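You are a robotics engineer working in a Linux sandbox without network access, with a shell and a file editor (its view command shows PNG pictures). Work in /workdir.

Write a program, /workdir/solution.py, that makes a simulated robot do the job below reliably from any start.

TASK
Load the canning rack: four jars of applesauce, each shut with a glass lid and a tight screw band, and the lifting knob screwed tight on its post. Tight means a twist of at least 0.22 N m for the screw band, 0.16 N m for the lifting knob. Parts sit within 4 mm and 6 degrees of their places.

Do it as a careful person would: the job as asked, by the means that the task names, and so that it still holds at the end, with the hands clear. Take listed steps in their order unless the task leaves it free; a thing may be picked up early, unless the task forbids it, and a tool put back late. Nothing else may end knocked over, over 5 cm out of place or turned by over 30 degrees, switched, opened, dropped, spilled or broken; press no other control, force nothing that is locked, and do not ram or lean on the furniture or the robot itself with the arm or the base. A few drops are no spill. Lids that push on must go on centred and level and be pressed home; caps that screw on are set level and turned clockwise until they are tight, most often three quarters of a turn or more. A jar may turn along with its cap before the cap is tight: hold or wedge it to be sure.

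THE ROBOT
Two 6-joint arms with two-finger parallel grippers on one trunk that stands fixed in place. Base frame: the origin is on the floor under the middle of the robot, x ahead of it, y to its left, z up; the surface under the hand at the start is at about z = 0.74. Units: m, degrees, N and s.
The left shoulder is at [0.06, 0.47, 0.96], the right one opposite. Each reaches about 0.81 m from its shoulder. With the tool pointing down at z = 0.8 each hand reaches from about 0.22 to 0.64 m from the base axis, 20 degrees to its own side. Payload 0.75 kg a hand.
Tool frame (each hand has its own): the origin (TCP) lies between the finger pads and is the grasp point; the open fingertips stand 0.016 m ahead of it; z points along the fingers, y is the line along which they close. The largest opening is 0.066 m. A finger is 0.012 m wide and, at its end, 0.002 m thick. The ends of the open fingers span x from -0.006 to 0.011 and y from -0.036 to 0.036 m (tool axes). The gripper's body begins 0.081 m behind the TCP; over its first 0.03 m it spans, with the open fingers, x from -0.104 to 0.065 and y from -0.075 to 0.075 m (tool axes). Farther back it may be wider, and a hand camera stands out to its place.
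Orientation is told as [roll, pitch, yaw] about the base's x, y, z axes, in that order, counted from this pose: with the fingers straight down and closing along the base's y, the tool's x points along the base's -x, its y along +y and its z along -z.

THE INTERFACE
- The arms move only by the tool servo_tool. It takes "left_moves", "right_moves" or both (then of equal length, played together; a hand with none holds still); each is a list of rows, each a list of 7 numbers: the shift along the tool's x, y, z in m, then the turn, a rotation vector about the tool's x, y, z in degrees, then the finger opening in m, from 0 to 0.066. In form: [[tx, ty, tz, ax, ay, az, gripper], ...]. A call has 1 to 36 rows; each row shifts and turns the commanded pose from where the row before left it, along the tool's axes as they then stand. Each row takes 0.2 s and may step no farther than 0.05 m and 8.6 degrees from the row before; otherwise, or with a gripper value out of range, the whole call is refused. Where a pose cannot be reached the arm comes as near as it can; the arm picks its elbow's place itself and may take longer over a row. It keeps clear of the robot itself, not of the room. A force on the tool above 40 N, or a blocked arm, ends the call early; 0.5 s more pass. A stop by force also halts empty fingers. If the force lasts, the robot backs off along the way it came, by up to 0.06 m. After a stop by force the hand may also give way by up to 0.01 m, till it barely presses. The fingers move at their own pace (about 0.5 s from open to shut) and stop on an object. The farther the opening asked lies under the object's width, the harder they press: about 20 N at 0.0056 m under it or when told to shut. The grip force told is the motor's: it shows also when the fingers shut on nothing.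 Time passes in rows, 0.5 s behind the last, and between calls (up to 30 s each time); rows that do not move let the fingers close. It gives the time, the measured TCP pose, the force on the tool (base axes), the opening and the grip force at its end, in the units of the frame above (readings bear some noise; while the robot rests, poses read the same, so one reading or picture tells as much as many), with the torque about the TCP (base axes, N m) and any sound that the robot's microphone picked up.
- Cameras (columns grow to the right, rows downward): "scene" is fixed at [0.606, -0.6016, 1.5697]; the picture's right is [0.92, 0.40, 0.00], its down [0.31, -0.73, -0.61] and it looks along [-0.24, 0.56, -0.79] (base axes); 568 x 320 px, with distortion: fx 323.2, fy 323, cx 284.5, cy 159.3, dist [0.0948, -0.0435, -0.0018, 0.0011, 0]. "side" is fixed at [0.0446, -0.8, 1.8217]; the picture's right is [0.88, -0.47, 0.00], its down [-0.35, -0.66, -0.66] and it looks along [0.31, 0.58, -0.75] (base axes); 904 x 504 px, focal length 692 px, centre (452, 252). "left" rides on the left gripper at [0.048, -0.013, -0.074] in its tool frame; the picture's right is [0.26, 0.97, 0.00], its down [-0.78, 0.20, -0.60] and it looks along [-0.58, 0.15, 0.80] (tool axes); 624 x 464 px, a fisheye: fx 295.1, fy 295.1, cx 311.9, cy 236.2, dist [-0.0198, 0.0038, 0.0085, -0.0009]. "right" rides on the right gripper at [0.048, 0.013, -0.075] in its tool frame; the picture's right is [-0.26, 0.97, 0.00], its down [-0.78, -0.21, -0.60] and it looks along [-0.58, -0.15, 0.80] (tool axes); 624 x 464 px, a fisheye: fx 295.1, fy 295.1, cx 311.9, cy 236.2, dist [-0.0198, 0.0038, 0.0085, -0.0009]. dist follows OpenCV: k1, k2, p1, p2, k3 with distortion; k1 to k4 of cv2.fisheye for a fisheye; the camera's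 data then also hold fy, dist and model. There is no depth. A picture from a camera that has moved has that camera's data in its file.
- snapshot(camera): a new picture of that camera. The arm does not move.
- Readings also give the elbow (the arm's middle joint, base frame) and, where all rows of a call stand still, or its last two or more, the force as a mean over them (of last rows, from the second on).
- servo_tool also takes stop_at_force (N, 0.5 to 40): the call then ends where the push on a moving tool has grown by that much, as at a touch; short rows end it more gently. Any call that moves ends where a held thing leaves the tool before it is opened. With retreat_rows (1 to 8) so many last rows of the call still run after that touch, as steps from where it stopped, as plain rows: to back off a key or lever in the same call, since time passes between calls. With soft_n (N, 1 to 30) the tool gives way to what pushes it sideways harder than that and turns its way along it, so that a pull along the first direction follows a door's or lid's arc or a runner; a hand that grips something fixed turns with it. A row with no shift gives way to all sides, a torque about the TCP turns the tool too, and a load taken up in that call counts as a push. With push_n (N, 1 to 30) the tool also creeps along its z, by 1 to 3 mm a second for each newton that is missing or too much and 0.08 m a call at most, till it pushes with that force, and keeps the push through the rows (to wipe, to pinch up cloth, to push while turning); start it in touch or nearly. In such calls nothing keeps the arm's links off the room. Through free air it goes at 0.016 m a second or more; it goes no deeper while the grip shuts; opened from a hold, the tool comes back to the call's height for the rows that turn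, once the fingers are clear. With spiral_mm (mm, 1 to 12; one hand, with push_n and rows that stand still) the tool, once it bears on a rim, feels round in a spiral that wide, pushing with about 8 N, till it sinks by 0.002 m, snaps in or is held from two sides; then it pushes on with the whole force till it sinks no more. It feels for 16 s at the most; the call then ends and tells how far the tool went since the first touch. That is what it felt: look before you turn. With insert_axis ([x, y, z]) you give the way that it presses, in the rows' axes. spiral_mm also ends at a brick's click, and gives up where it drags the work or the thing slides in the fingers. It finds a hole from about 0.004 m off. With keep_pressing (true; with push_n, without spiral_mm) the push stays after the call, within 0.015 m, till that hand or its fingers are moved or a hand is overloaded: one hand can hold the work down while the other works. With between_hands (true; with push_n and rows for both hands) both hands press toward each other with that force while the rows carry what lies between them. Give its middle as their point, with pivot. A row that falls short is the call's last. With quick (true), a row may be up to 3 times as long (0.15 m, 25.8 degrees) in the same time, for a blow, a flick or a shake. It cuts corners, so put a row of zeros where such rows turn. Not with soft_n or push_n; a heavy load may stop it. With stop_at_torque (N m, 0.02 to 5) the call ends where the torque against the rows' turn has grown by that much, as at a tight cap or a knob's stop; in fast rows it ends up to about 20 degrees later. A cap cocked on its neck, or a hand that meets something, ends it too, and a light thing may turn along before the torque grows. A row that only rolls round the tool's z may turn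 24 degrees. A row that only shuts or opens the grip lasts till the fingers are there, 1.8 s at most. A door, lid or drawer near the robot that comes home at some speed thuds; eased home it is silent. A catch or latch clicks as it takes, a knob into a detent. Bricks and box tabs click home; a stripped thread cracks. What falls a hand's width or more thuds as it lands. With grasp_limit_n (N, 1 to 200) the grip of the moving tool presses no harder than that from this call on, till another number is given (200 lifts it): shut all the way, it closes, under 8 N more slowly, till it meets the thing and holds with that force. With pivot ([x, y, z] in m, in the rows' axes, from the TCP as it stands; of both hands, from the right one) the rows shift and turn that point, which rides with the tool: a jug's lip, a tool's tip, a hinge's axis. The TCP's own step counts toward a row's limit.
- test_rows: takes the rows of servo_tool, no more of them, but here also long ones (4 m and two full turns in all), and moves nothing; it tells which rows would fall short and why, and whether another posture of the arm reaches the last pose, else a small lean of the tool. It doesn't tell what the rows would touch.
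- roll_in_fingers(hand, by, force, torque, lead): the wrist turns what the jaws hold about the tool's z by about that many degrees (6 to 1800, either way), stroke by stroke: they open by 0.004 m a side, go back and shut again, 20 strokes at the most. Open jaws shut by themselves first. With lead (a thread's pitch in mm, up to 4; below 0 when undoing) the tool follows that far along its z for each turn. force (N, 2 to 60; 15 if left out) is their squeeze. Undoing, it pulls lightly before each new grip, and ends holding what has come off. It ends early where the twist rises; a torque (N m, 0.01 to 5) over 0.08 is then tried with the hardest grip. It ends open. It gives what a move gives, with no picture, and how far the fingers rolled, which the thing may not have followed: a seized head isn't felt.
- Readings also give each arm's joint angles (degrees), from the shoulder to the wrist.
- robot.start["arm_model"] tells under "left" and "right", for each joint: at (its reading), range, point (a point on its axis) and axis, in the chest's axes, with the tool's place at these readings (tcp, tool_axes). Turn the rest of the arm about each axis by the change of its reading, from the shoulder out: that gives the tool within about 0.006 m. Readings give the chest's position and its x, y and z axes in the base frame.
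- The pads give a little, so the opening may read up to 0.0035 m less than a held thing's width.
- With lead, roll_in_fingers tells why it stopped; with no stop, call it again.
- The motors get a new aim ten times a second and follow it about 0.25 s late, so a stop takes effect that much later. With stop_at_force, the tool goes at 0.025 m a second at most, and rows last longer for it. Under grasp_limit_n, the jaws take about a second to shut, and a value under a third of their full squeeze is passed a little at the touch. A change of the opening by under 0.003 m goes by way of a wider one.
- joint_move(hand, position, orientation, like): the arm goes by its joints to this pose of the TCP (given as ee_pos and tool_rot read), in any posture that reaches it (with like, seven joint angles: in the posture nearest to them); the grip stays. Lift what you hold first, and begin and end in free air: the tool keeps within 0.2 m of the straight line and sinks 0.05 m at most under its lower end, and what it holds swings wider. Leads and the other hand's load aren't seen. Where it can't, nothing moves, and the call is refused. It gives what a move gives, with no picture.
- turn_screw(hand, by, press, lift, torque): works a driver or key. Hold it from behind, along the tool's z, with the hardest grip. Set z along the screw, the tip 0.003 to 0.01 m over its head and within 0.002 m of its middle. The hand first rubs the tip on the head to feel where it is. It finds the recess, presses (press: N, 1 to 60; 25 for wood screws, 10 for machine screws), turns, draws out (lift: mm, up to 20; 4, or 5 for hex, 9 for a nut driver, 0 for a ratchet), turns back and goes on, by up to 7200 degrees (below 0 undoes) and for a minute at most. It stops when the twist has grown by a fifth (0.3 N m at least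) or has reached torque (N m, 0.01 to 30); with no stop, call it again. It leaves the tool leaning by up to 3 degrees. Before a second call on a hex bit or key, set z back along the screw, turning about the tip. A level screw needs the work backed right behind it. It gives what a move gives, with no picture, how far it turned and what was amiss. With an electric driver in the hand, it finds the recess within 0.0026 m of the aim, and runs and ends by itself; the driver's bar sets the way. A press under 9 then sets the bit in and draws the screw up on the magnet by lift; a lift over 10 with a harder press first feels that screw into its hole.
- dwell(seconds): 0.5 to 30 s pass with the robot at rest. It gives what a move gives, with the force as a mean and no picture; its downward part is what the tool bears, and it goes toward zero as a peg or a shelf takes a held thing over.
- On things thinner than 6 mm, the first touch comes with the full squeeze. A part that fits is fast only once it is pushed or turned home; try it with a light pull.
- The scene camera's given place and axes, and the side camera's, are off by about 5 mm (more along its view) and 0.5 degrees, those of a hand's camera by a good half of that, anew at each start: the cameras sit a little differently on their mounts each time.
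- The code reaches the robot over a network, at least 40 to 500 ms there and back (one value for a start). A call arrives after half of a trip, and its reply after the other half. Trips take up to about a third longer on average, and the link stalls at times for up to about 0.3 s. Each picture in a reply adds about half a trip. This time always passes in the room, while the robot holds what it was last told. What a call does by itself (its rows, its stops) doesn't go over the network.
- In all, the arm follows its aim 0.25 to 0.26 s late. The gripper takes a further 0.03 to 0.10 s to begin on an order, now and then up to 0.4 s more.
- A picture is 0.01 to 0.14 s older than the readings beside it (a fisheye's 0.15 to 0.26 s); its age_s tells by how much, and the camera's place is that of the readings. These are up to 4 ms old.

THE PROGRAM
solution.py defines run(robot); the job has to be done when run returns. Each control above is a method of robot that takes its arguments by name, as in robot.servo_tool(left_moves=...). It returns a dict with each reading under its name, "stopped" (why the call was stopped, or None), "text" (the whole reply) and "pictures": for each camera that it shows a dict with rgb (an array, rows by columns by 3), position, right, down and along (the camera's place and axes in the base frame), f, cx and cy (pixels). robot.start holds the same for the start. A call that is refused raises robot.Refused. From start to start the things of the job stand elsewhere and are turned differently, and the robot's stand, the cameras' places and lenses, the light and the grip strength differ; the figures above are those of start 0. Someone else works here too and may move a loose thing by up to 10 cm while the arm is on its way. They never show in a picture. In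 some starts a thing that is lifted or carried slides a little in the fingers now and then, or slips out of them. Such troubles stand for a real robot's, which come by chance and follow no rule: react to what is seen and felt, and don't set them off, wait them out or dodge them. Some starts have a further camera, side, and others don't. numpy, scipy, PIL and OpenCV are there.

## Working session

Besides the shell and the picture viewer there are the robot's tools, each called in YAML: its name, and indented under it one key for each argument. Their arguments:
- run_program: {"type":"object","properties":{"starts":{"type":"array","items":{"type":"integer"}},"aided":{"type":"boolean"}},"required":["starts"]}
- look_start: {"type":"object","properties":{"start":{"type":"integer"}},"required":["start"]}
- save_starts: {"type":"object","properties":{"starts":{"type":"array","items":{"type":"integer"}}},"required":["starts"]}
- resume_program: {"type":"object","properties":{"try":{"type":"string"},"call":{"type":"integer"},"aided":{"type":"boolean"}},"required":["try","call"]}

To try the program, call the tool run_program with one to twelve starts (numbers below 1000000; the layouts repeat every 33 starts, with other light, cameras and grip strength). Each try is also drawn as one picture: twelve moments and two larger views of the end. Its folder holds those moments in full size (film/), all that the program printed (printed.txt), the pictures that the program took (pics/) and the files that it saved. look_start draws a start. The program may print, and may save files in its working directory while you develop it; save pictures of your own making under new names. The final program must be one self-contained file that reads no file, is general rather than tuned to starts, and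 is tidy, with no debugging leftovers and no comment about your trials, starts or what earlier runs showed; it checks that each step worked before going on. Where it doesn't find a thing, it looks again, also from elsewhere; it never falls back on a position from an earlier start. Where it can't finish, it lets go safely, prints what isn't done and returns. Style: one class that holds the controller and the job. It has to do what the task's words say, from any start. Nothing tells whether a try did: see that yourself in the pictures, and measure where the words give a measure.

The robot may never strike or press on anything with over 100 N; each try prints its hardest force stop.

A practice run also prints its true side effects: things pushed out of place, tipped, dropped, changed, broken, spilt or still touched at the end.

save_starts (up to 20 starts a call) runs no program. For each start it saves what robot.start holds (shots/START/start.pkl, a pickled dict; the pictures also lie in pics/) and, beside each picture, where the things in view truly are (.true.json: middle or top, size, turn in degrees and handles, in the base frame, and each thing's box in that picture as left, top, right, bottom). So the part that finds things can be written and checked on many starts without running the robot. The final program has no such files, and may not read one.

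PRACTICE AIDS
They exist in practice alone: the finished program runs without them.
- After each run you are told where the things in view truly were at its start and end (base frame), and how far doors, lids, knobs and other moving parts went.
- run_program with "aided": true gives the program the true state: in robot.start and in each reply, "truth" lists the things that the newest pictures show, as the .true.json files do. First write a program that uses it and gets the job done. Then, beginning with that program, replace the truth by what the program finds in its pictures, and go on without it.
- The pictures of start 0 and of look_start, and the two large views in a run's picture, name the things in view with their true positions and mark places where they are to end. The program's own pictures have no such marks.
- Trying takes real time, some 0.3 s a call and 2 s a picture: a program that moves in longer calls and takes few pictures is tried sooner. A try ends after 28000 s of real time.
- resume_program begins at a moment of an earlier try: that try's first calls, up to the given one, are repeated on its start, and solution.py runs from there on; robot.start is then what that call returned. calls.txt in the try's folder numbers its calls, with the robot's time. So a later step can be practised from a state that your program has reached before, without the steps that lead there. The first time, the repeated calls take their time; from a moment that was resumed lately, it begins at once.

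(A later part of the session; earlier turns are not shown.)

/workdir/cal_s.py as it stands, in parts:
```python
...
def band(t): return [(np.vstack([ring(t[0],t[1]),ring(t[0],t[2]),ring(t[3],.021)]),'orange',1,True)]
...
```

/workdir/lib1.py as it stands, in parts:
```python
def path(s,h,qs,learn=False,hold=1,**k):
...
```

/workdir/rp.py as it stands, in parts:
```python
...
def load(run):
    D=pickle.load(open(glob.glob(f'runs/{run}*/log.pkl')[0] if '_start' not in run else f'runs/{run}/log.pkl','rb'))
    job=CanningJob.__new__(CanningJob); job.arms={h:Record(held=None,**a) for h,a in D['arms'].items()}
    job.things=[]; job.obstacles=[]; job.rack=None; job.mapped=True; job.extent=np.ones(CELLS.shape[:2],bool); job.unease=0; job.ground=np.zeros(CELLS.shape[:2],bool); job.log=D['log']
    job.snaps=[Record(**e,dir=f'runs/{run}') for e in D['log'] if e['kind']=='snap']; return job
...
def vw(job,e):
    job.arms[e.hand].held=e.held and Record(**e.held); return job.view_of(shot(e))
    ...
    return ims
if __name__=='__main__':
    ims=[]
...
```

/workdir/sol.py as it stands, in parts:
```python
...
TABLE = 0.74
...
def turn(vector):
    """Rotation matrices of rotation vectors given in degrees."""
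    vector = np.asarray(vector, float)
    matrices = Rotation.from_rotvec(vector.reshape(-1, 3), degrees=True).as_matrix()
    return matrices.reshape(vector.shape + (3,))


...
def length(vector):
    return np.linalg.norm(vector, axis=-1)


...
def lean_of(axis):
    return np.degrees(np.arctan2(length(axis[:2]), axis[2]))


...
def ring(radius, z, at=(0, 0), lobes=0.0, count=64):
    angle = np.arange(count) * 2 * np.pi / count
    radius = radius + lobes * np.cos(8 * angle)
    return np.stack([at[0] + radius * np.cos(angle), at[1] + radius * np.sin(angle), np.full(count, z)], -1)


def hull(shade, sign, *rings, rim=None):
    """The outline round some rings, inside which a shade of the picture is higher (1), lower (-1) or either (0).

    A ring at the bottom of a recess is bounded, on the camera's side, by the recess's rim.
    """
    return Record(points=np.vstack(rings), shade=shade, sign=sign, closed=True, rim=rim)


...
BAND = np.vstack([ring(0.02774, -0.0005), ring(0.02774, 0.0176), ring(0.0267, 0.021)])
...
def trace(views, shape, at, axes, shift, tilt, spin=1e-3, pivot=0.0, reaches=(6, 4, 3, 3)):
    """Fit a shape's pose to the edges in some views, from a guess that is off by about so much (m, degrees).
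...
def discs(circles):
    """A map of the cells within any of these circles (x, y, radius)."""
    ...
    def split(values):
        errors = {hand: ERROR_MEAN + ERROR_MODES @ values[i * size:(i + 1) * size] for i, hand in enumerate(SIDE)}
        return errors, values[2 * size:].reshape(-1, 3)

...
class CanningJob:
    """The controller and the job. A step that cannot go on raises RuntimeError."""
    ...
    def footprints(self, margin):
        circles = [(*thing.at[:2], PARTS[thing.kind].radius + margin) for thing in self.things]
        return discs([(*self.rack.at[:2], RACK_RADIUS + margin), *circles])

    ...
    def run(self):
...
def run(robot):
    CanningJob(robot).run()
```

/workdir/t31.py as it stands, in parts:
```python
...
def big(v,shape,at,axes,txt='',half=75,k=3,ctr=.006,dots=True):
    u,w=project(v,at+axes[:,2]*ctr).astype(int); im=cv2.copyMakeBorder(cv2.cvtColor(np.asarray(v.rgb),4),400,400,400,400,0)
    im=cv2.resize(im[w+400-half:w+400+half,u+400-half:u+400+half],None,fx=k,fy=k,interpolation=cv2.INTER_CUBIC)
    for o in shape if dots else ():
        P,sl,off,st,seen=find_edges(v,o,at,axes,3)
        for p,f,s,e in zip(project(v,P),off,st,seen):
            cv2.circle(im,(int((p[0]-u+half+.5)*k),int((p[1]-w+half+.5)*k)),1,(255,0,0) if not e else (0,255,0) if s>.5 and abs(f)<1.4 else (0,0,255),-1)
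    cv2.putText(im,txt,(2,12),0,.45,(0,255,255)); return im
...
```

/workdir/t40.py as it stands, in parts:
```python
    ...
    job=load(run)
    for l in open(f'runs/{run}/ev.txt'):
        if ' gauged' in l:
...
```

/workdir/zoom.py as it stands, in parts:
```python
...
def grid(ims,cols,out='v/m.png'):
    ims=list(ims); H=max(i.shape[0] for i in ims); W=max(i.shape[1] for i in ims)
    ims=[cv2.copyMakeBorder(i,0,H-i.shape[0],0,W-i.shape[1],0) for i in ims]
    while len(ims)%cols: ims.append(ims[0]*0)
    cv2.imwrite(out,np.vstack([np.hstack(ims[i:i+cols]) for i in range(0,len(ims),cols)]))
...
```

View /workdir/v/m.png

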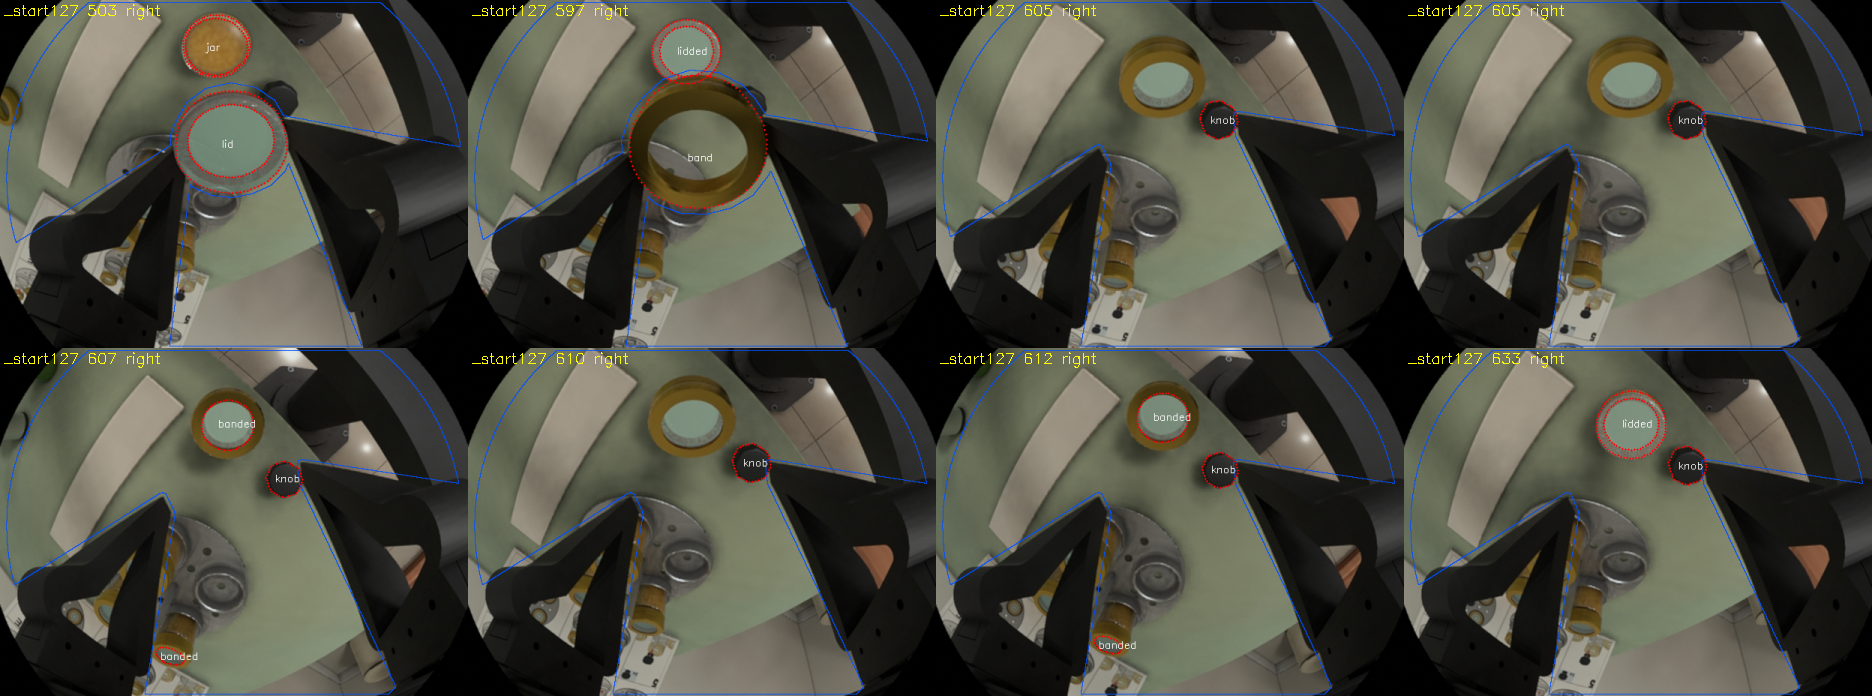

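```bash
cd /workdir; python - <<'EOF'
from rp import *
j=load('031_start109'); last=None
for e in j.snaps:
    T=[(t['name'][:5],t['centre'],t['tilt']) for t in e.truth if length(np.array(t['centre'][:2])-[.335,-.02])<.05]
    if 480<e.n<680 and T and T!=last: print(e.n,T); last=T
EOF
awk '$1>=500 && $1<=566' runs/031_start109/ev.txt | cut -c1-165 | tail -28
```

```text
512 [('prese', [0.335, -0.016, 0.774], 0), ('glass', [0.335, -0.015, 0.809], 0), ('screw', [0.335, -0.016, 0.808], 0)]
550 [('prese', [0.346, -0.04, 0.842], 0)]
560 [('prese', [0.335, -0.028, 0.778], 11)]
638 [('prese', [0.335, -0.028, 0.778], 11), ('glass', [0.319, -0.04, 0.878], 0)]
640 [('prese', [0.335, -0.028, 0.778], 11), ('glass', [0.332, -0.033, 0.906], 18)]
651 [('prese', [0.337, -0.026, 0.778], 10), ('glass', [0.323, -0.04, 0.869], 7)]
653 [('prese', [0.337, -0.026, 0.778], 10), ('glass', [0.335, -0.033, 0.899], 12)]
665 [('prese', [0.334, -0.009, 0.774], 0), ('glass', [0.339, -0.013, 0.82], 77)]
 500  1201   roll r 1 q6 -16 T 0.35 z0.8897 F [-4.6, -6.8, 0.0] 0.055 False
 501  1202   roll r 1 q6 -15 T 0.41 z0.8897 F [-4.0, -6.6, 0.3] 0.055 False
 501  1202   end_hoist
 504  1212    lower r [-0.4 -1.3 -0.2] F [3.9, 6.5, 3.7]
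 507  1217    roll r 16 q6 0 T 0.03 z0.8481 F [2.9, 4.6, -1.0] 0.0661 False
 512  1230   seen shut[ 0.335 -0.016  0.74 ] err[ 0.1 -0.2  0. ] tilt0
 512  1230  carry_out PLAN left shut[ 0.335 -0.016  0.74 ]->rack [0.559 0.032 0.745] t35 y-10/20 c-98.4
 516  1241   rack [0.6028 0.0818 0.74  ] 3.8 err[1.8 0.8 0.5] tilt0
 519  1246   seen shut[ 0.335 -0.014  0.74 ] err[0.3 1.6 0. ] tilt0
 522  1254   settle l [ 0.4  0.1 -0.2]
 524  1259   down l [-0.2 -0.8  1. ] F [-0.3, -0.5, 0.3]
 525  1260   grip l 0.0557 19.8
 527  1264   inhand shut True [46.2  0.7 68.8] lean3.2 err[ 1.5  0.3 -3.4] tilt1
 527  1264   rack [0.6028 0.0818 0.74  ] 3.8 err[1.8 0.8 0.5] tilt0
 531  1275   settle l [-0.4 -0.1 -1.7]
 532  1279   lower l [-0.2  0.5 -0.6] F [2.9, -1.9, -3.0]
 536  1284   seen shut[0.558 0.032 0.745] err[-1.2  1.3  0. ] tilt0
 536  1284  carry_out PLAN left jar[0.639 0.332 0.74 ]->table [ 0.338 -0.025  0.74 ] t10 y10/0 c14.0
 539  1290   seen jar[0.64  0.332 0.74 ] err[2.6 1.8 0.2] tilt0
 542  1299   settle l [-0.  -0.6 -0.5]
 545  1304   settle l [-0.1  0.1  0.3]
 547  1310   down l [ 0.6 -0.4 -0.7] F [-6.2, 1.8, -1.1]
 548  1311   grip l 0.0551 19.4
 550  1317   inhand jar True [14.3 -0.  44.5] lean2.5 err[ 1.  -0.2 -3.1] tilt0
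 554  1328   settle l [ 0.3 -0.2  0.6]
 556  1334   lower l [ 2.5 -2.1  4.5] F [-1.8, 3.9, 2.1]
 560  1340   seen jar[ 0.335 -0.031  0.74 ] err[-0.  -2.6 -4. ] tilt11
 560  1340  carry_out PLAN right lid[ 0.626 -0.067  0.745]->jar [ 0.335 -0.031  0.802] t40 y10/-30 c7.7
```

```bash
cd /workdir; python rp.py 031_start109:550,560,638,640,571,573,575,665; python - <<'EOF'
from rp import *
j=load('031_start109')
for e in j.log:
    if 551<=e['n']<=559 and e['kind']!='snap': r=e['r']; print(e['n'],r['left_ee_pos'],r['left_tool_rot'],r['left_contact_force'],r['left_grip_width'])
EOF
```

```text
551 [0.3377, -0.0288, 0.8] [5.6, -11.1, -63.5] [-3.8, 5.9, -3.6] 0.0551
552 [0.3377, -0.0301, 0.7906] [5.3, -11.2, -63.5] [0.4, 1.0, -3.0] 0.0551
553 [0.3374, -0.0332, 0.7895] [5.3, -11.7, -64.0] [0.4, -1.6, -2.1] 0.0551
554 [0.3384, -0.0326, 0.7935] [6.0, -11.6, -64.0] [-1.6, 4.1, -3.1] 0.0551
555 [0.3398, -0.0334, 0.7877] [5.5, -12.2, -64.1] [0.8, -3.3, 1.8] 0.0551
556 [0.3401, -0.0347, 0.7872] [5.5, -12.7, -63.7] [-1.8, 3.9, 2.1] 0.0551
557 [0.34, -0.0348, 0.7872] [5.4, -12.7, -63.7] [-0.6, 0.2, 1.1] 0.066
558 [0.3421, -0.0368, 0.8251] [5.6, -13.2, -63.2] [0.8, -4.5, -0.8] 0.066
559 [0.3434, -0.0372, 0.884] [5.8, -13.1, -62.6] [1.0, -3.7, -0.6] 0.066
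```

View /workdir/v/m.png

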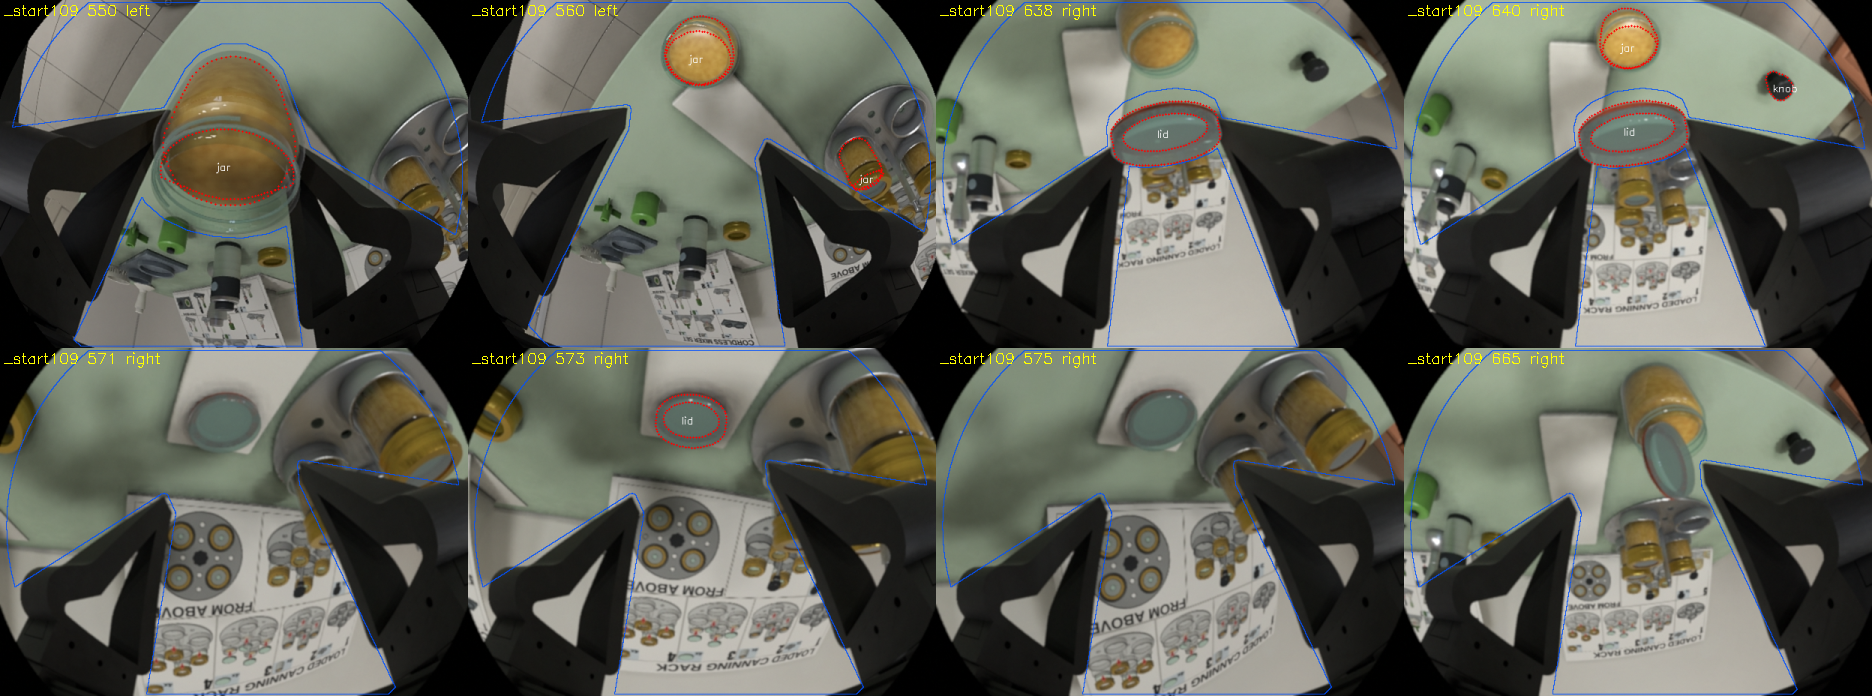

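```bash
cd /workdir; cat > t42.py <<'EOF'
from rp import *
ims=[]
for f in sys.argv[1:]:
    ground,obs,things,rack=pickle.load(open(f,'rb'))
    j=CanningJob.__new__(CanningJob); j.rack=rack; j.things=[Record(kind=k,at=a) for k,a in things]
    im=np.dstack([np.uint8(discs(obs))*200,np.uint8(ground)*120,np.uint8(j.footprints(0))*200])[::-1,::-1][60:,40:440].copy()
    cv2.putText(im,f[9:-4],(2,12),0,.45,(255,255,255)); ims.append(im)
grid(ims,4)
EOF
python t42.py runs/031_start109/map{36,190,613}.pkl $(for s in 129 131 114 120 103 100 127 113 152 125 107; do echo runs/031_start$s/map36.pkl; done) runs/031_start127/map556.pkl runs/031_start120/map4*.pkl
```

```text
(no output)
```

View /workdir/v/m.png

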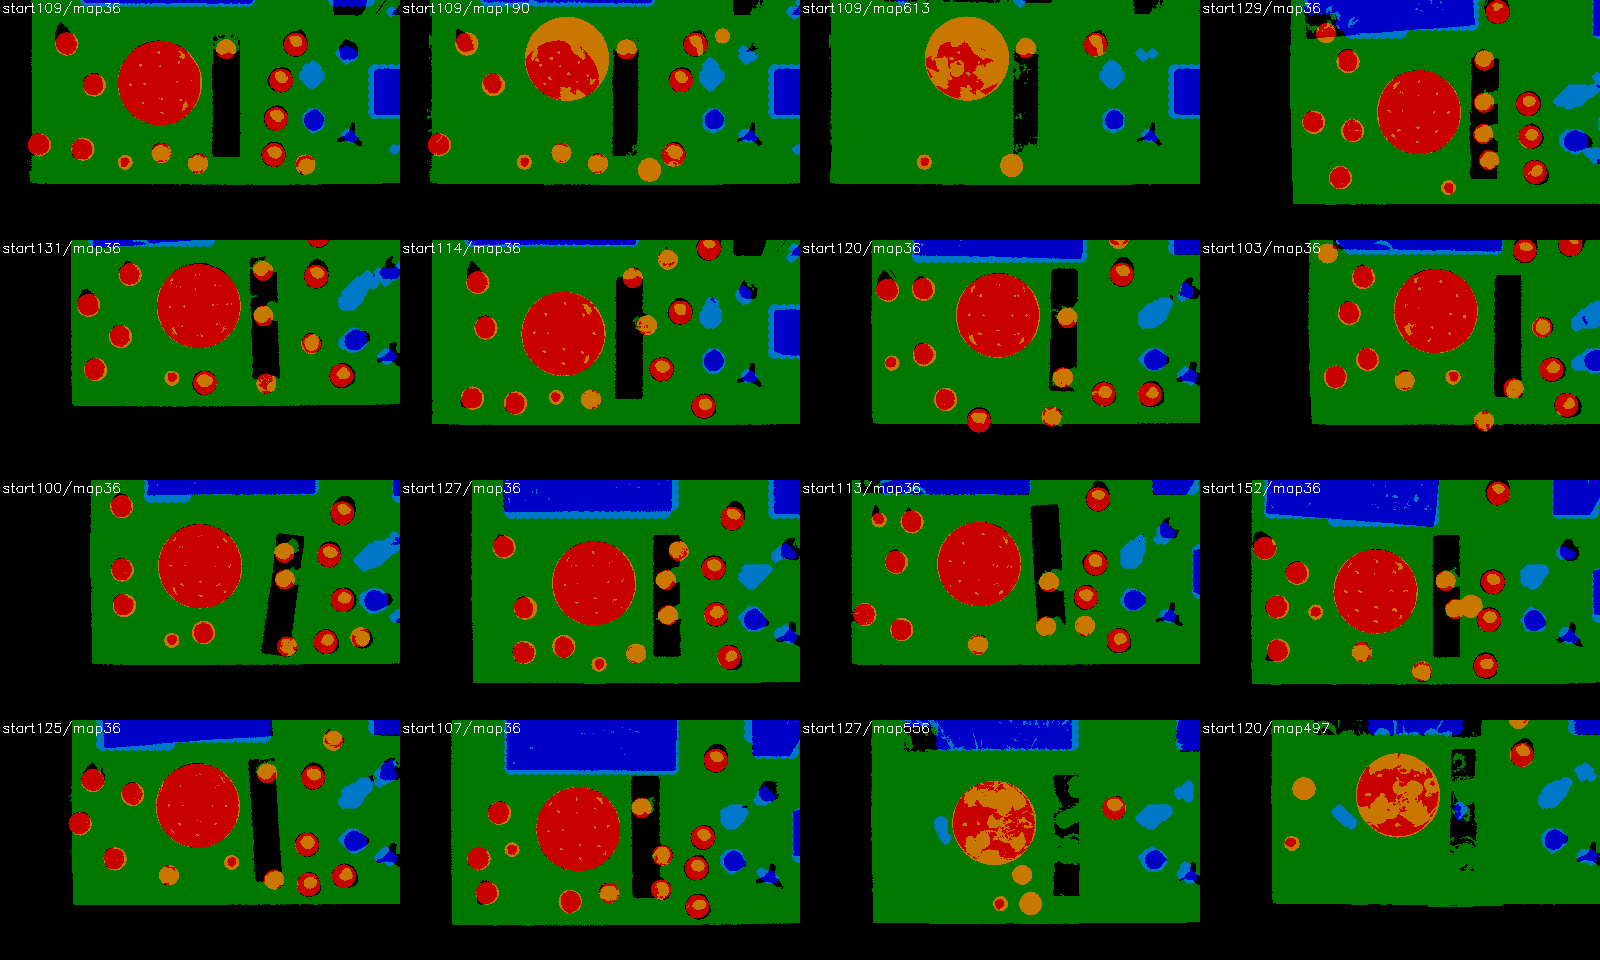

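```bash
cd /workdir
cat > t43.py <<'EOF'
from rp import *
import os
from multiprocessing import Pool
from t31 import big
SH=[hull("orange",1,BAND),hull("orange",-1,ring(0.0198,0.0205))]
def est(v,at):
    fits=[trace([v],SH,at+Z*.0625+Z*.012-.012*ax[:,2],ax,(.004,.004,.002),10,pivot=.012,reaches=(12,8,5,3,3)) for ax in (np.eye(3),*turn(ring(20,0,count=4)))]
    return fits
def one(run):
    job=load(run); out=[]; L=open(f'runs/{run}/ev.txt').read().split('\n')
    for i,l in enumerate(L):
        if 'carry_out PLAN' in l and ' band[' in l and '->lidded' in l:
            m=[x for x in L[i+1:i+40] if ' seen banded' in x]
            lo=[x for x in L[i+1:i+40] if ' lower ' in x]
            if not m or any('carry_out' in x for x in L[i+1:L.index(m[0])]): continue
            n1=int(m[0][:4]); n0=max(int(x[:4]) for x in lo if int(x[:4])<n1); e=[e for e in job.snaps if e.n>n0][0]
            at=np.array([float(x) for x in l[l.index('->lidded [')+10:].split(']')[0].split()]); at[2]=TABLE
            tb=min([t for t in e.truth if 'band' in t['name']],key=lambda t:length(t['centre']-at-Z*.07)); tj=min([t for t in e.truth if 'jar' in t['name']],key=lambda t:length(t['centre']-at)); tl=min([t for t in e.truth if 'lid' in t['name']],key=lambda t:length(t['centre']-at-Z*.07))
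            v=vw(job,e); F=est(v,at); f=max(F,key=lambda f:f.score)
            out.append(('%s %d band tilt %d z %.3f off %s lid tilt %d | view %.0f flat %.2f/%.0f best %.2f/%.0f z%.4f'%(run,e.n,tb['tilt'],tb['centre'][2],((np.array(tb['centre'])-tj['centre'])[:2]*1000).round(),tl['tilt'],lean_of(v.eye-at-Z*.08),F[0].score,lean_of(F[0].axes[:,2]),f.score,lean_of(f.axes[:,2]),f.at[2]+.0105),big(v,SH,f.at,f.axes,'%s %d'%(run[9:],e.n),k=1.3,ctr=.012)))
    return out
if __name__=='__main__':
    R=[r for r in sorted(os.listdir('runs')) if any(r.startswith(a) for a in sys.argv[1:]) and os.path.exists(f'runs/{r}/log.pkl')]
    O=sum(Pool(2).map(one,R),[])
    for s,im in O: print(s[4:])
    grid([im for s,im in O],9)
EOF
python t43.py 030 031
```

```text
start52 109 band tilt 0 z 0.813 off [0. 0.] lid tilt 0 | view 10 flat 1.00/1 best 1.00/1 z0.8114
start52 249 band tilt 0 z 0.813 off [0. 0.] lid tilt 0 | view 9 flat 1.00/1 best 1.00/1 z0.8112
start52 387 band tilt 0 z 0.813 off [0. 0.] lid tilt 0 | view 26 flat 0.97/1 best 0.97/2 z0.8116
start52 584 band tilt 0 z 0.813 off [0. 0.] lid tilt 0 | view 42 flat 0.84/1 best 0.85/2 z0.8126
start7 103 band tilt 0 z 0.813 off [0. 0.] lid tilt 0 | view 10 flat 1.00/1 best 1.00/1 z0.8141
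start7 244 band tilt 0 z 0.813 off [0. 0.] lid tilt 0 | view 11 flat 1.00/0 best 1.00/0 z0.8139
start7 392 band tilt 0 z 0.813 off [0. 0.] lid tilt 0 | view 25 flat 0.82/1 best 0.84/1 z0.8148
start7 596 band tilt 0 z 0.813 off [0. 0.] lid tilt 0 | view 27 flat 0.80/1 best 0.81/1 z0.8151
start100 119 band tilt 0 z 0.813 off [0. 0.] lid tilt 0 | view 13 flat 0.97/0 best 1.00/6 z0.8121
start100 273 band tilt 0 z 0.813 off [0. 0.] lid tilt 0 | view 10 flat 1.00/1 best 1.00/1 z0.8130
start100 409 band tilt 0 z 0.813 off [0. 0.] lid tilt 0 | view 10 flat 1.00/1 best 1.00/1 z0.8121
start100 556 band tilt 0 z 0.813 off [0. 0.] lid tilt 0 | view 25 flat 0.85/1 best 0.87/1 z0.8135
start103 100 band tilt 0 z 0.813 off [0. 0.] lid tilt 0 | view 11 flat 1.00/1 best 1.00/1 z0.8139
start103 245 band tilt 0 z 0.813 off [0. 0.] lid tilt 0 | view 22 flat 0.90/2 best 0.90/2 z0.8146
start103 387 band tilt 0 z 0.813 off [0. 0.] lid tilt 0 | view 48 flat 0.76/1 best 0.77/1 z0.8152
start103 535 band tilt 0 z 0.813 off [0. 0.] lid tilt 0 | view 49 flat 0.75/1 best 0.75/1 z0.8147
start107 104 band tilt 0 z 0.813 off [0. 0.] lid tilt 0 | view 12 flat 1.00/1 best 1.00/1 z0.8130
start107 243 band tilt 3 z 0.817 off [6. 3.] lid tilt 12 | view 13 flat 0.97/3 best 0.97/3 z0.8162
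start107 393 band tilt 0 z 0.813 off [0. 0.] lid tilt 0 | view 25 flat 0.98/1 best 0.98/1 z0.8142
start107 533 band tilt 0 z 0.813 off [0. 0.] lid tilt 0 | view 9 flat 1.00/2 best 1.00/2 z0.8134
start109 100 band tilt 0 z 0.813 off [0. 0.] lid tilt 0 | view 10 flat 1.00/1 best 1.00/1 z0.8129
start109 314 band tilt 0 z 0.813 off [0. 0.] lid tilt 0 | view 10 flat 1.00/1 best 1.00/1 z0.8126
start109 457 band tilt 0 z 0.813 off [0. 0.] lid tilt 0 | view 37 flat 0.82/1 best 0.82/1 z0.8139
start113 149 band tilt 0 z 0.813 off [0. 0.] lid tilt 0 | view 9 flat 1.00/1 best 1.00/1 z0.8121
start113 292 band tilt 0 z 0.813 off [0. 0.] lid tilt 0 | view 9 flat 1.00/1 best 1.00/1 z0.8118
start113 429 band tilt 0 z 0.813 off [0. 0.] lid tilt 0 | view 9 flat 1.00/0 best 1.00/0 z0.8116
start113 594 band tilt 0 z 0.813 off [0. 0.] lid tilt 0 | view 47 flat 0.77/1 best 0.77/1 z0.8130
start114 99 band tilt 0 z 0.813 off [0. 0.] lid tilt 0 | view 11 flat 0.98/0 best 1.00/3 z0.8130
start114 240 band tilt 0 z 0.813 off [0. 0.] lid tilt 0 | view 12 flat 1.00/1 best 1.00/1 z0.8129
start114 390 band tilt 0 z 0.813 off [0. 0.] lid tilt 0 | view 44 flat 0.75/1 best 0.76/0 z0.8150
start114 576 band tilt 0 z 0.813 off [0. 0.] lid tilt 0 | view 53 flat 0.68/6 best 0.70/6 z0.8125
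start120 109 band tilt 0 z 0.813 off [0. 0.] lid tilt 0 | view 10 flat 1.00/1 best 1.00/1 z0.8118
start120 243 band tilt 0 z 0.813 off [0. 0.] lid tilt 0 | view 10 flat 1.00/1 best 1.00/1 z0.8120
start120 384 band tilt 0 z 0.813 off [0. 0.] lid tilt 0 | view 17 flat 1.00/0 best 1.00/0 z0.8115
start120 578 band tilt 0 z 0.813 off [0. 0.] lid tilt 0 | view 25 flat 0.95/1 best 0.95/1 z0.8128
start125 110 band tilt 2 z 0.815 off [0. 3.] lid tilt 8 | view 11 flat 1.00/2 best 1.00/2 z0.8131
start125 257 band tilt 0 z 0.813 off [0. 0.] lid tilt 0 | view 10 flat 1.00/0 best 1.00/0 z0.8115
start125 407 band tilt 0 z 0.813 off [0. 0.] lid tilt 0 | view 10 flat 1.00/0 best 1.00/0 z0.8105
start125 561 band tilt 0 z 0.813 off [0. 0.] lid tilt 0 | view 12 flat 1.00/1 best 1.00/1 z0.8116
start127 99 band tilt 0 z 0.813 off [0. 0.] lid tilt 0 | view 10 flat 1.00/0 best 1.00/0 z0.8107
start127 246 band tilt 0 z 0.813 off [0. 0.] lid tilt 0 | view 10 flat 1.00/1 best 1.00/1 z0.8106
start127 389 band tilt 0 z 0.813 off [0. 0.] lid tilt 0 | view 25 flat 0.96/1 best 0.96/2 z0.8121
start127 605 band tilt 23 z 0.815 off [2. 4.] lid tilt 0 | view 10 flat 0.72/4 best 0.86/23 z0.8142
start129 111 band tilt 0 z 0.813 off [0. 0.] lid tilt 0 | view 10 flat 1.00/0 best 1.00/0 z0.8124
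start129 248 band tilt 0 z 0.813 off [0. 0.] lid tilt 0 | view 10 flat 1.00/0 best 1.00/0 z0.8123
start129 444 band tilt 0 z 0.813 off [0. 0.] lid tilt 0 | view 52 flat 0.78/1 best 0.78/1 z0.8134
start129 663 band tilt 0 z 0.813 off [0. 0.] lid tilt 0 | view 52 flat 0.78/1 best 0.80/1 z0.8137
start131 100 band tilt 0 z 0.813 off [0. 0.] lid tilt 0 | view 9 flat 0.97/2 best 0.97/2 z0.8139
start131 346 band tilt 0 z 0.813 off [0. 0.] lid tilt 0 | view 10 flat 1.00/1 best 1.00/1 z0.8140
start131 481 band tilt 0 z 0.813 off [0. 0.] lid tilt 0 | view 48 flat 0.73/1 best 0.74/1 z0.8155
start131 655 band tilt 0 z 0.813 off [0. 0.] lid tilt 0 | view 59 flat 0.62/1 best 0.63/8 z0.8115
start152 151 band tilt 0 z 0.813 off [0. 0.] lid tilt 0 | view 11 flat 1.00/1 best 1.00/1 z0.8145
start152 290 band tilt 0 z 0.813 off [0. 0.] lid tilt 0 | view 11 flat 1.00/1 best 1.00/1 z0.8142
start152 440 band tilt 0 z 0.813 off [0. 0.] lid tilt 0 | view 12 flat 1.00/0 best 1.00/0 z0.8142
start152 580 band tilt 0 z 0.813 off [0. 0.] lid tilt 0 | view 48 flat 0.79/1 best 0.79/1 z0.8158
```

View /workdir/v/m.png

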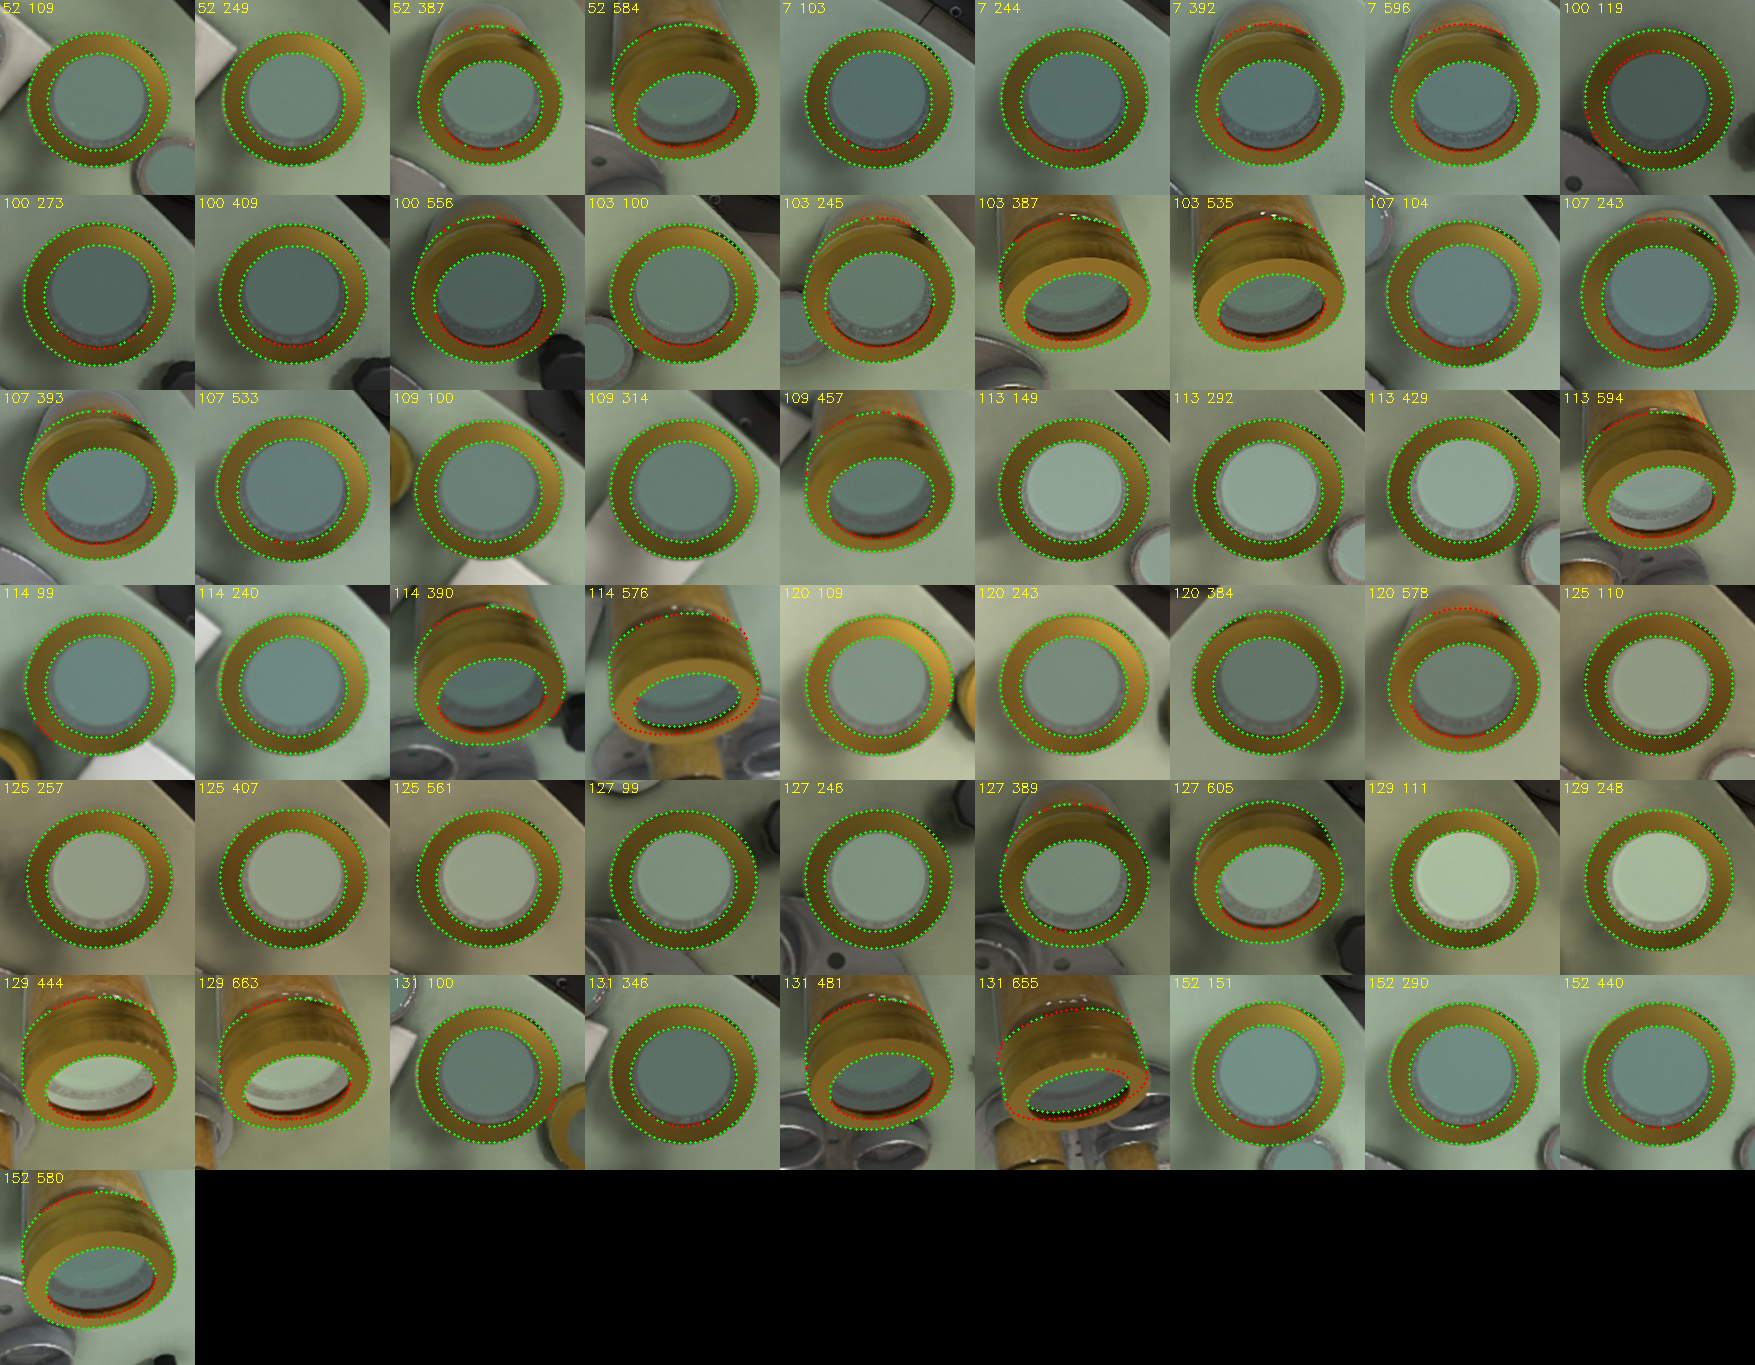

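```bash
cd /workdir && wc -l src/*.py dev.py && cat src/a_geom.py
```

```text
  175 src/a_geom.py
  424 src/b_vision.py
 1073 src/c_job.py
   96 dev.py
 1768 total
"""Shut four jars with lid and band, load them into the canning rack and screw on its knob.

The hand cameras find everything. The first round of pictures also calibrates both arms, so that
every pose below is a true pose and not a motor reading. The job then runs as a loop that picks its
next step from what was last seen; a step that fails is left safely and planned again.
"""
from itertools import product
from types import SimpleNamespace as Record

import cv2
import numpy as np
from scipy.ndimage import map_coordinates
from scipy.optimize import least_squares
from scipy.spatial.transform import Rotation

X, Y, Z = np.eye(3)
TABLE = 0.74
# The front edge and the top of the platform that bears the arms.
PLATFORM = 0.175, 0.833
SIDE = {"left": 1, "right": -1}

# The arms. Joint angles are in degrees: waist, shoulder, elbow, forearm roll, wrist pitch and roll.
DOWN = np.diag([-1.0, 1.0, -1.0])
UPPER_ARM, FOREARM, HAND = 0.3059, 0.300, 0.1997
OPEN = 0.066
# An arm's error: six joint offsets, the shift of its base (mm) and two tilts of its camera.
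ERROR_MEAN = np.array([0, -0.88, 0.49, 0, 0, 0, -1.3, 0, -1.5, 0, 0])
ERROR_MODES = np.diag([0.2, 0.3, 0.3, 2.5, 1.4, 2.5, 2.0, 1.6, 1.8, 0.2, 0.2])
ERROR_MODES[[0, 7, 6], [3, 3, 4]] = -0.82, -1.3, 3.8


def turn(vector):
    """Rotation matrices of rotation vectors given in degrees."""
    vector = np.asarray(vector, float)
    matrices = Rotation.from_rotvec(vector.reshape(-1, 3), degrees=True).as_matrix()
    return matrices.reshape(vector.shape + (3,))


def about(axis, angle):
    return turn(np.multiply.outer(angle, axis))


def turn_of(matrix):
    return Rotation.from_matrix(matrix).as_rotvec(degrees=True)


def length(vector):
    return np.linalg.norm(vector, axis=-1)


def unit(vector):
    return vector / (length(vector)[..., None] + 1e-12)


def wrap(angle):
    return (angle + 180) % 360 - 180


def lean_of(axis):
    return np.degrees(np.arctan2(length(axis[:2]), axis[2]))


def leaning(axis):
    """The smallest rotation that takes the vertical to this axis."""
    return turn(unit(np.cross(Z, axis)) * lean_of(axis))


def shoulder(hand):
    return np.array([0.06, 0.47 * SIDE[hand], 0.9602])


def nearer_hand(point):
    return "left" if point[1] > 0 else "right"


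def bearing(hand, point):
    offset = point - shoulder(hand)
    return np.degrees(np.arctan2(offset[..., 1], offset[..., 0]))


def pointing(yaw, tilt=0.0):
    """Tool axes with the fingers closing level, tilted forward from straight down."""
    return about(Z, yaw) @ about(-Y, tilt) @ DOWN


def forward(hand, q):
    """Tool position and axes at these joint angles."""
    waist = about(Z, q[..., 0])
    upper = waist @ about(Y, q[..., 1] - 90)
    fore = upper @ about(Y, q[..., 2])
    wrist = fore @ about(X, q[..., 3]) @ about(Y, q[..., 4]) @ about(X, q[..., 5])
    position = shoulder(hand) + UPPER_ARM * upper[..., 0] + FOREARM * fore[..., 0] + HAND * wrist[..., 0]
    return position, wrist[..., ::-1] * [-1, 1, 1]


def inverse(hand, position, axes, bend=1):
    """Joint angles for a tool pose, with the wrist bent down (bend 1) or up (bend -1)."""
    arm = position - HAND * axes[..., 2] - shoulder(hand)
    span = length(arm)
    elbow = np.arccos(np.clip((span**2 - UPPER_ARM**2 - FOREARM**2) / (2 * UPPER_ARM * FOREARM), -1, 1))
    rise = np.arcsin(arm[..., 2] / span) + np.arctan2(FOREARM * np.sin(elbow), UPPER_ARM + FOREARM * np.cos(elbow))
    waist = np.arctan2(arm[..., 1], arm[..., 0])
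    fore = about(Z, np.degrees(waist)) @ about(Y, np.degrees(elbow - rise))
    m = fore.swapaxes(-1, -2) @ (axes[..., ::-1] * [1, 1, -1])
    wrist = (np.arctan2(bend * m[..., 1, 0], -bend * m[..., 2, 0]),
             bend * np.arccos(np.clip(m[..., 0, 0], -1, 1)),
             np.arctan2(bend * m[..., 0, 1], bend * m[..., 0, 2]))
    return np.degrees(np.stack([waist, np.pi / 2 - rise, elbow, *wrist], -1))


def reachable(q, bold=False):
    """Whether a posture keeps well off the joints' limits and the wrist's singularity."""
    least, most = [-120, -30, 26 - 10 * bold, -70, 12, -150], [120, 78 + 10 * bold, 140, 70, 120, 150]
    return ((q > least) & (q < most)).all(-1)


def paced(postures):
    """The steps through some postures, made shorter where the elbow is nearly straight and the joints would race."""
    return np.vstack([np.linspace(a, b, int(8 * abs(b - a)[1:3].max() / max(min(a[2], b[2]), 10)) + 2)[1:]
                      for a, b in zip(postures, postures[1:])])


def tipped(hand, position, axes, angle):
    """These axes, tilted further away from the shoulder."""
    return about(about(Z, bearing(hand, position)) @ -Y, angle) @ axes


def within_reach(hand, position, axes):
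    """These axes, tipped as far as the arm needs to get there."""
    options = tipped(hand, position, axes, np.arange(70))
    return options[np.argmax(inverse(hand, position, options)[:, 2] > 24)]


def levers(q):
    """How far the upper arm, the forearm and the hand stand out against gravity."""
    return np.sin(np.radians(np.cumsum(q[..., [1, 2, 4]], -1)))


def joint_error(q, error):
    """True joint angles less the read ones: fixed offsets and the links' sag."""
    sag = np.array([[0, 0.40, 0, 0, 0, 0], [0, 0.20, -0.26, 0, 0, 0], [0, 0.07, -0.09, 0, 0.2, 0]])
    return error[:6] + levers(q) @ sag


def true_pose(hand, q, error):
    position, axes = forward(hand, q + joint_error(q, error))
    return position + error[6:9] / 1000, axes


def friction_band(q):
    """Middle and half width of the band within which the joints trail their command."""
    load = levers(q) @ [0.55 * UPPER_ARM, 0.3 * FOREARM, 0.1 * HAND]
    low = np.array([-0.18, 2 * load, -0.1, -0.17, -0.28, -0.18])
    high = np.array([0.18, 0.8 + 9 * load, 0.95, 0.17, 0.28, 0.18])
    return (high + low) / 2, (high - low) / 2


def hand_points(opening):
    """Points on the fingers and on the gripper's body, in the tool frame."""
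    points = []
    for back in np.arange(0, 0.09, 0.0125):
        outer = opening / 2 + min(0.002 + 0.48 * back, 0.042)
        points += [(x, side * y, 0.016 - back) for x in (-0.006 - 0.25 * back, 0.011 + 0.17 * back)
                   for y in (opening / 2, outer) for side in (1, -1)]
    for z in (-0.081, -0.111):
        points += [(x, y, z) for x in (-0.035, 0, 0.035) for y in np.linspace(-0.075, 0.075, 7)]
        points += [(x, y, z) for x in (-0.104, -0.082, -0.06, 0.05, 0.065) for y in (-0.027, 0, 0.027)]
    points += product((-0.035, 0.035), (-0.03, 0, 0.03), (-0.14, -0.17, -0.2, -0.23))
    return np.array(points + [(0.053, y, -0.07) for y in (-0.018, 0.018)])


def placed(points, position, axes):
    """Points of a frame, for each of its poses."""
    return points @ axes.swapaxes(-1, -2) + position[..., None, :]
```

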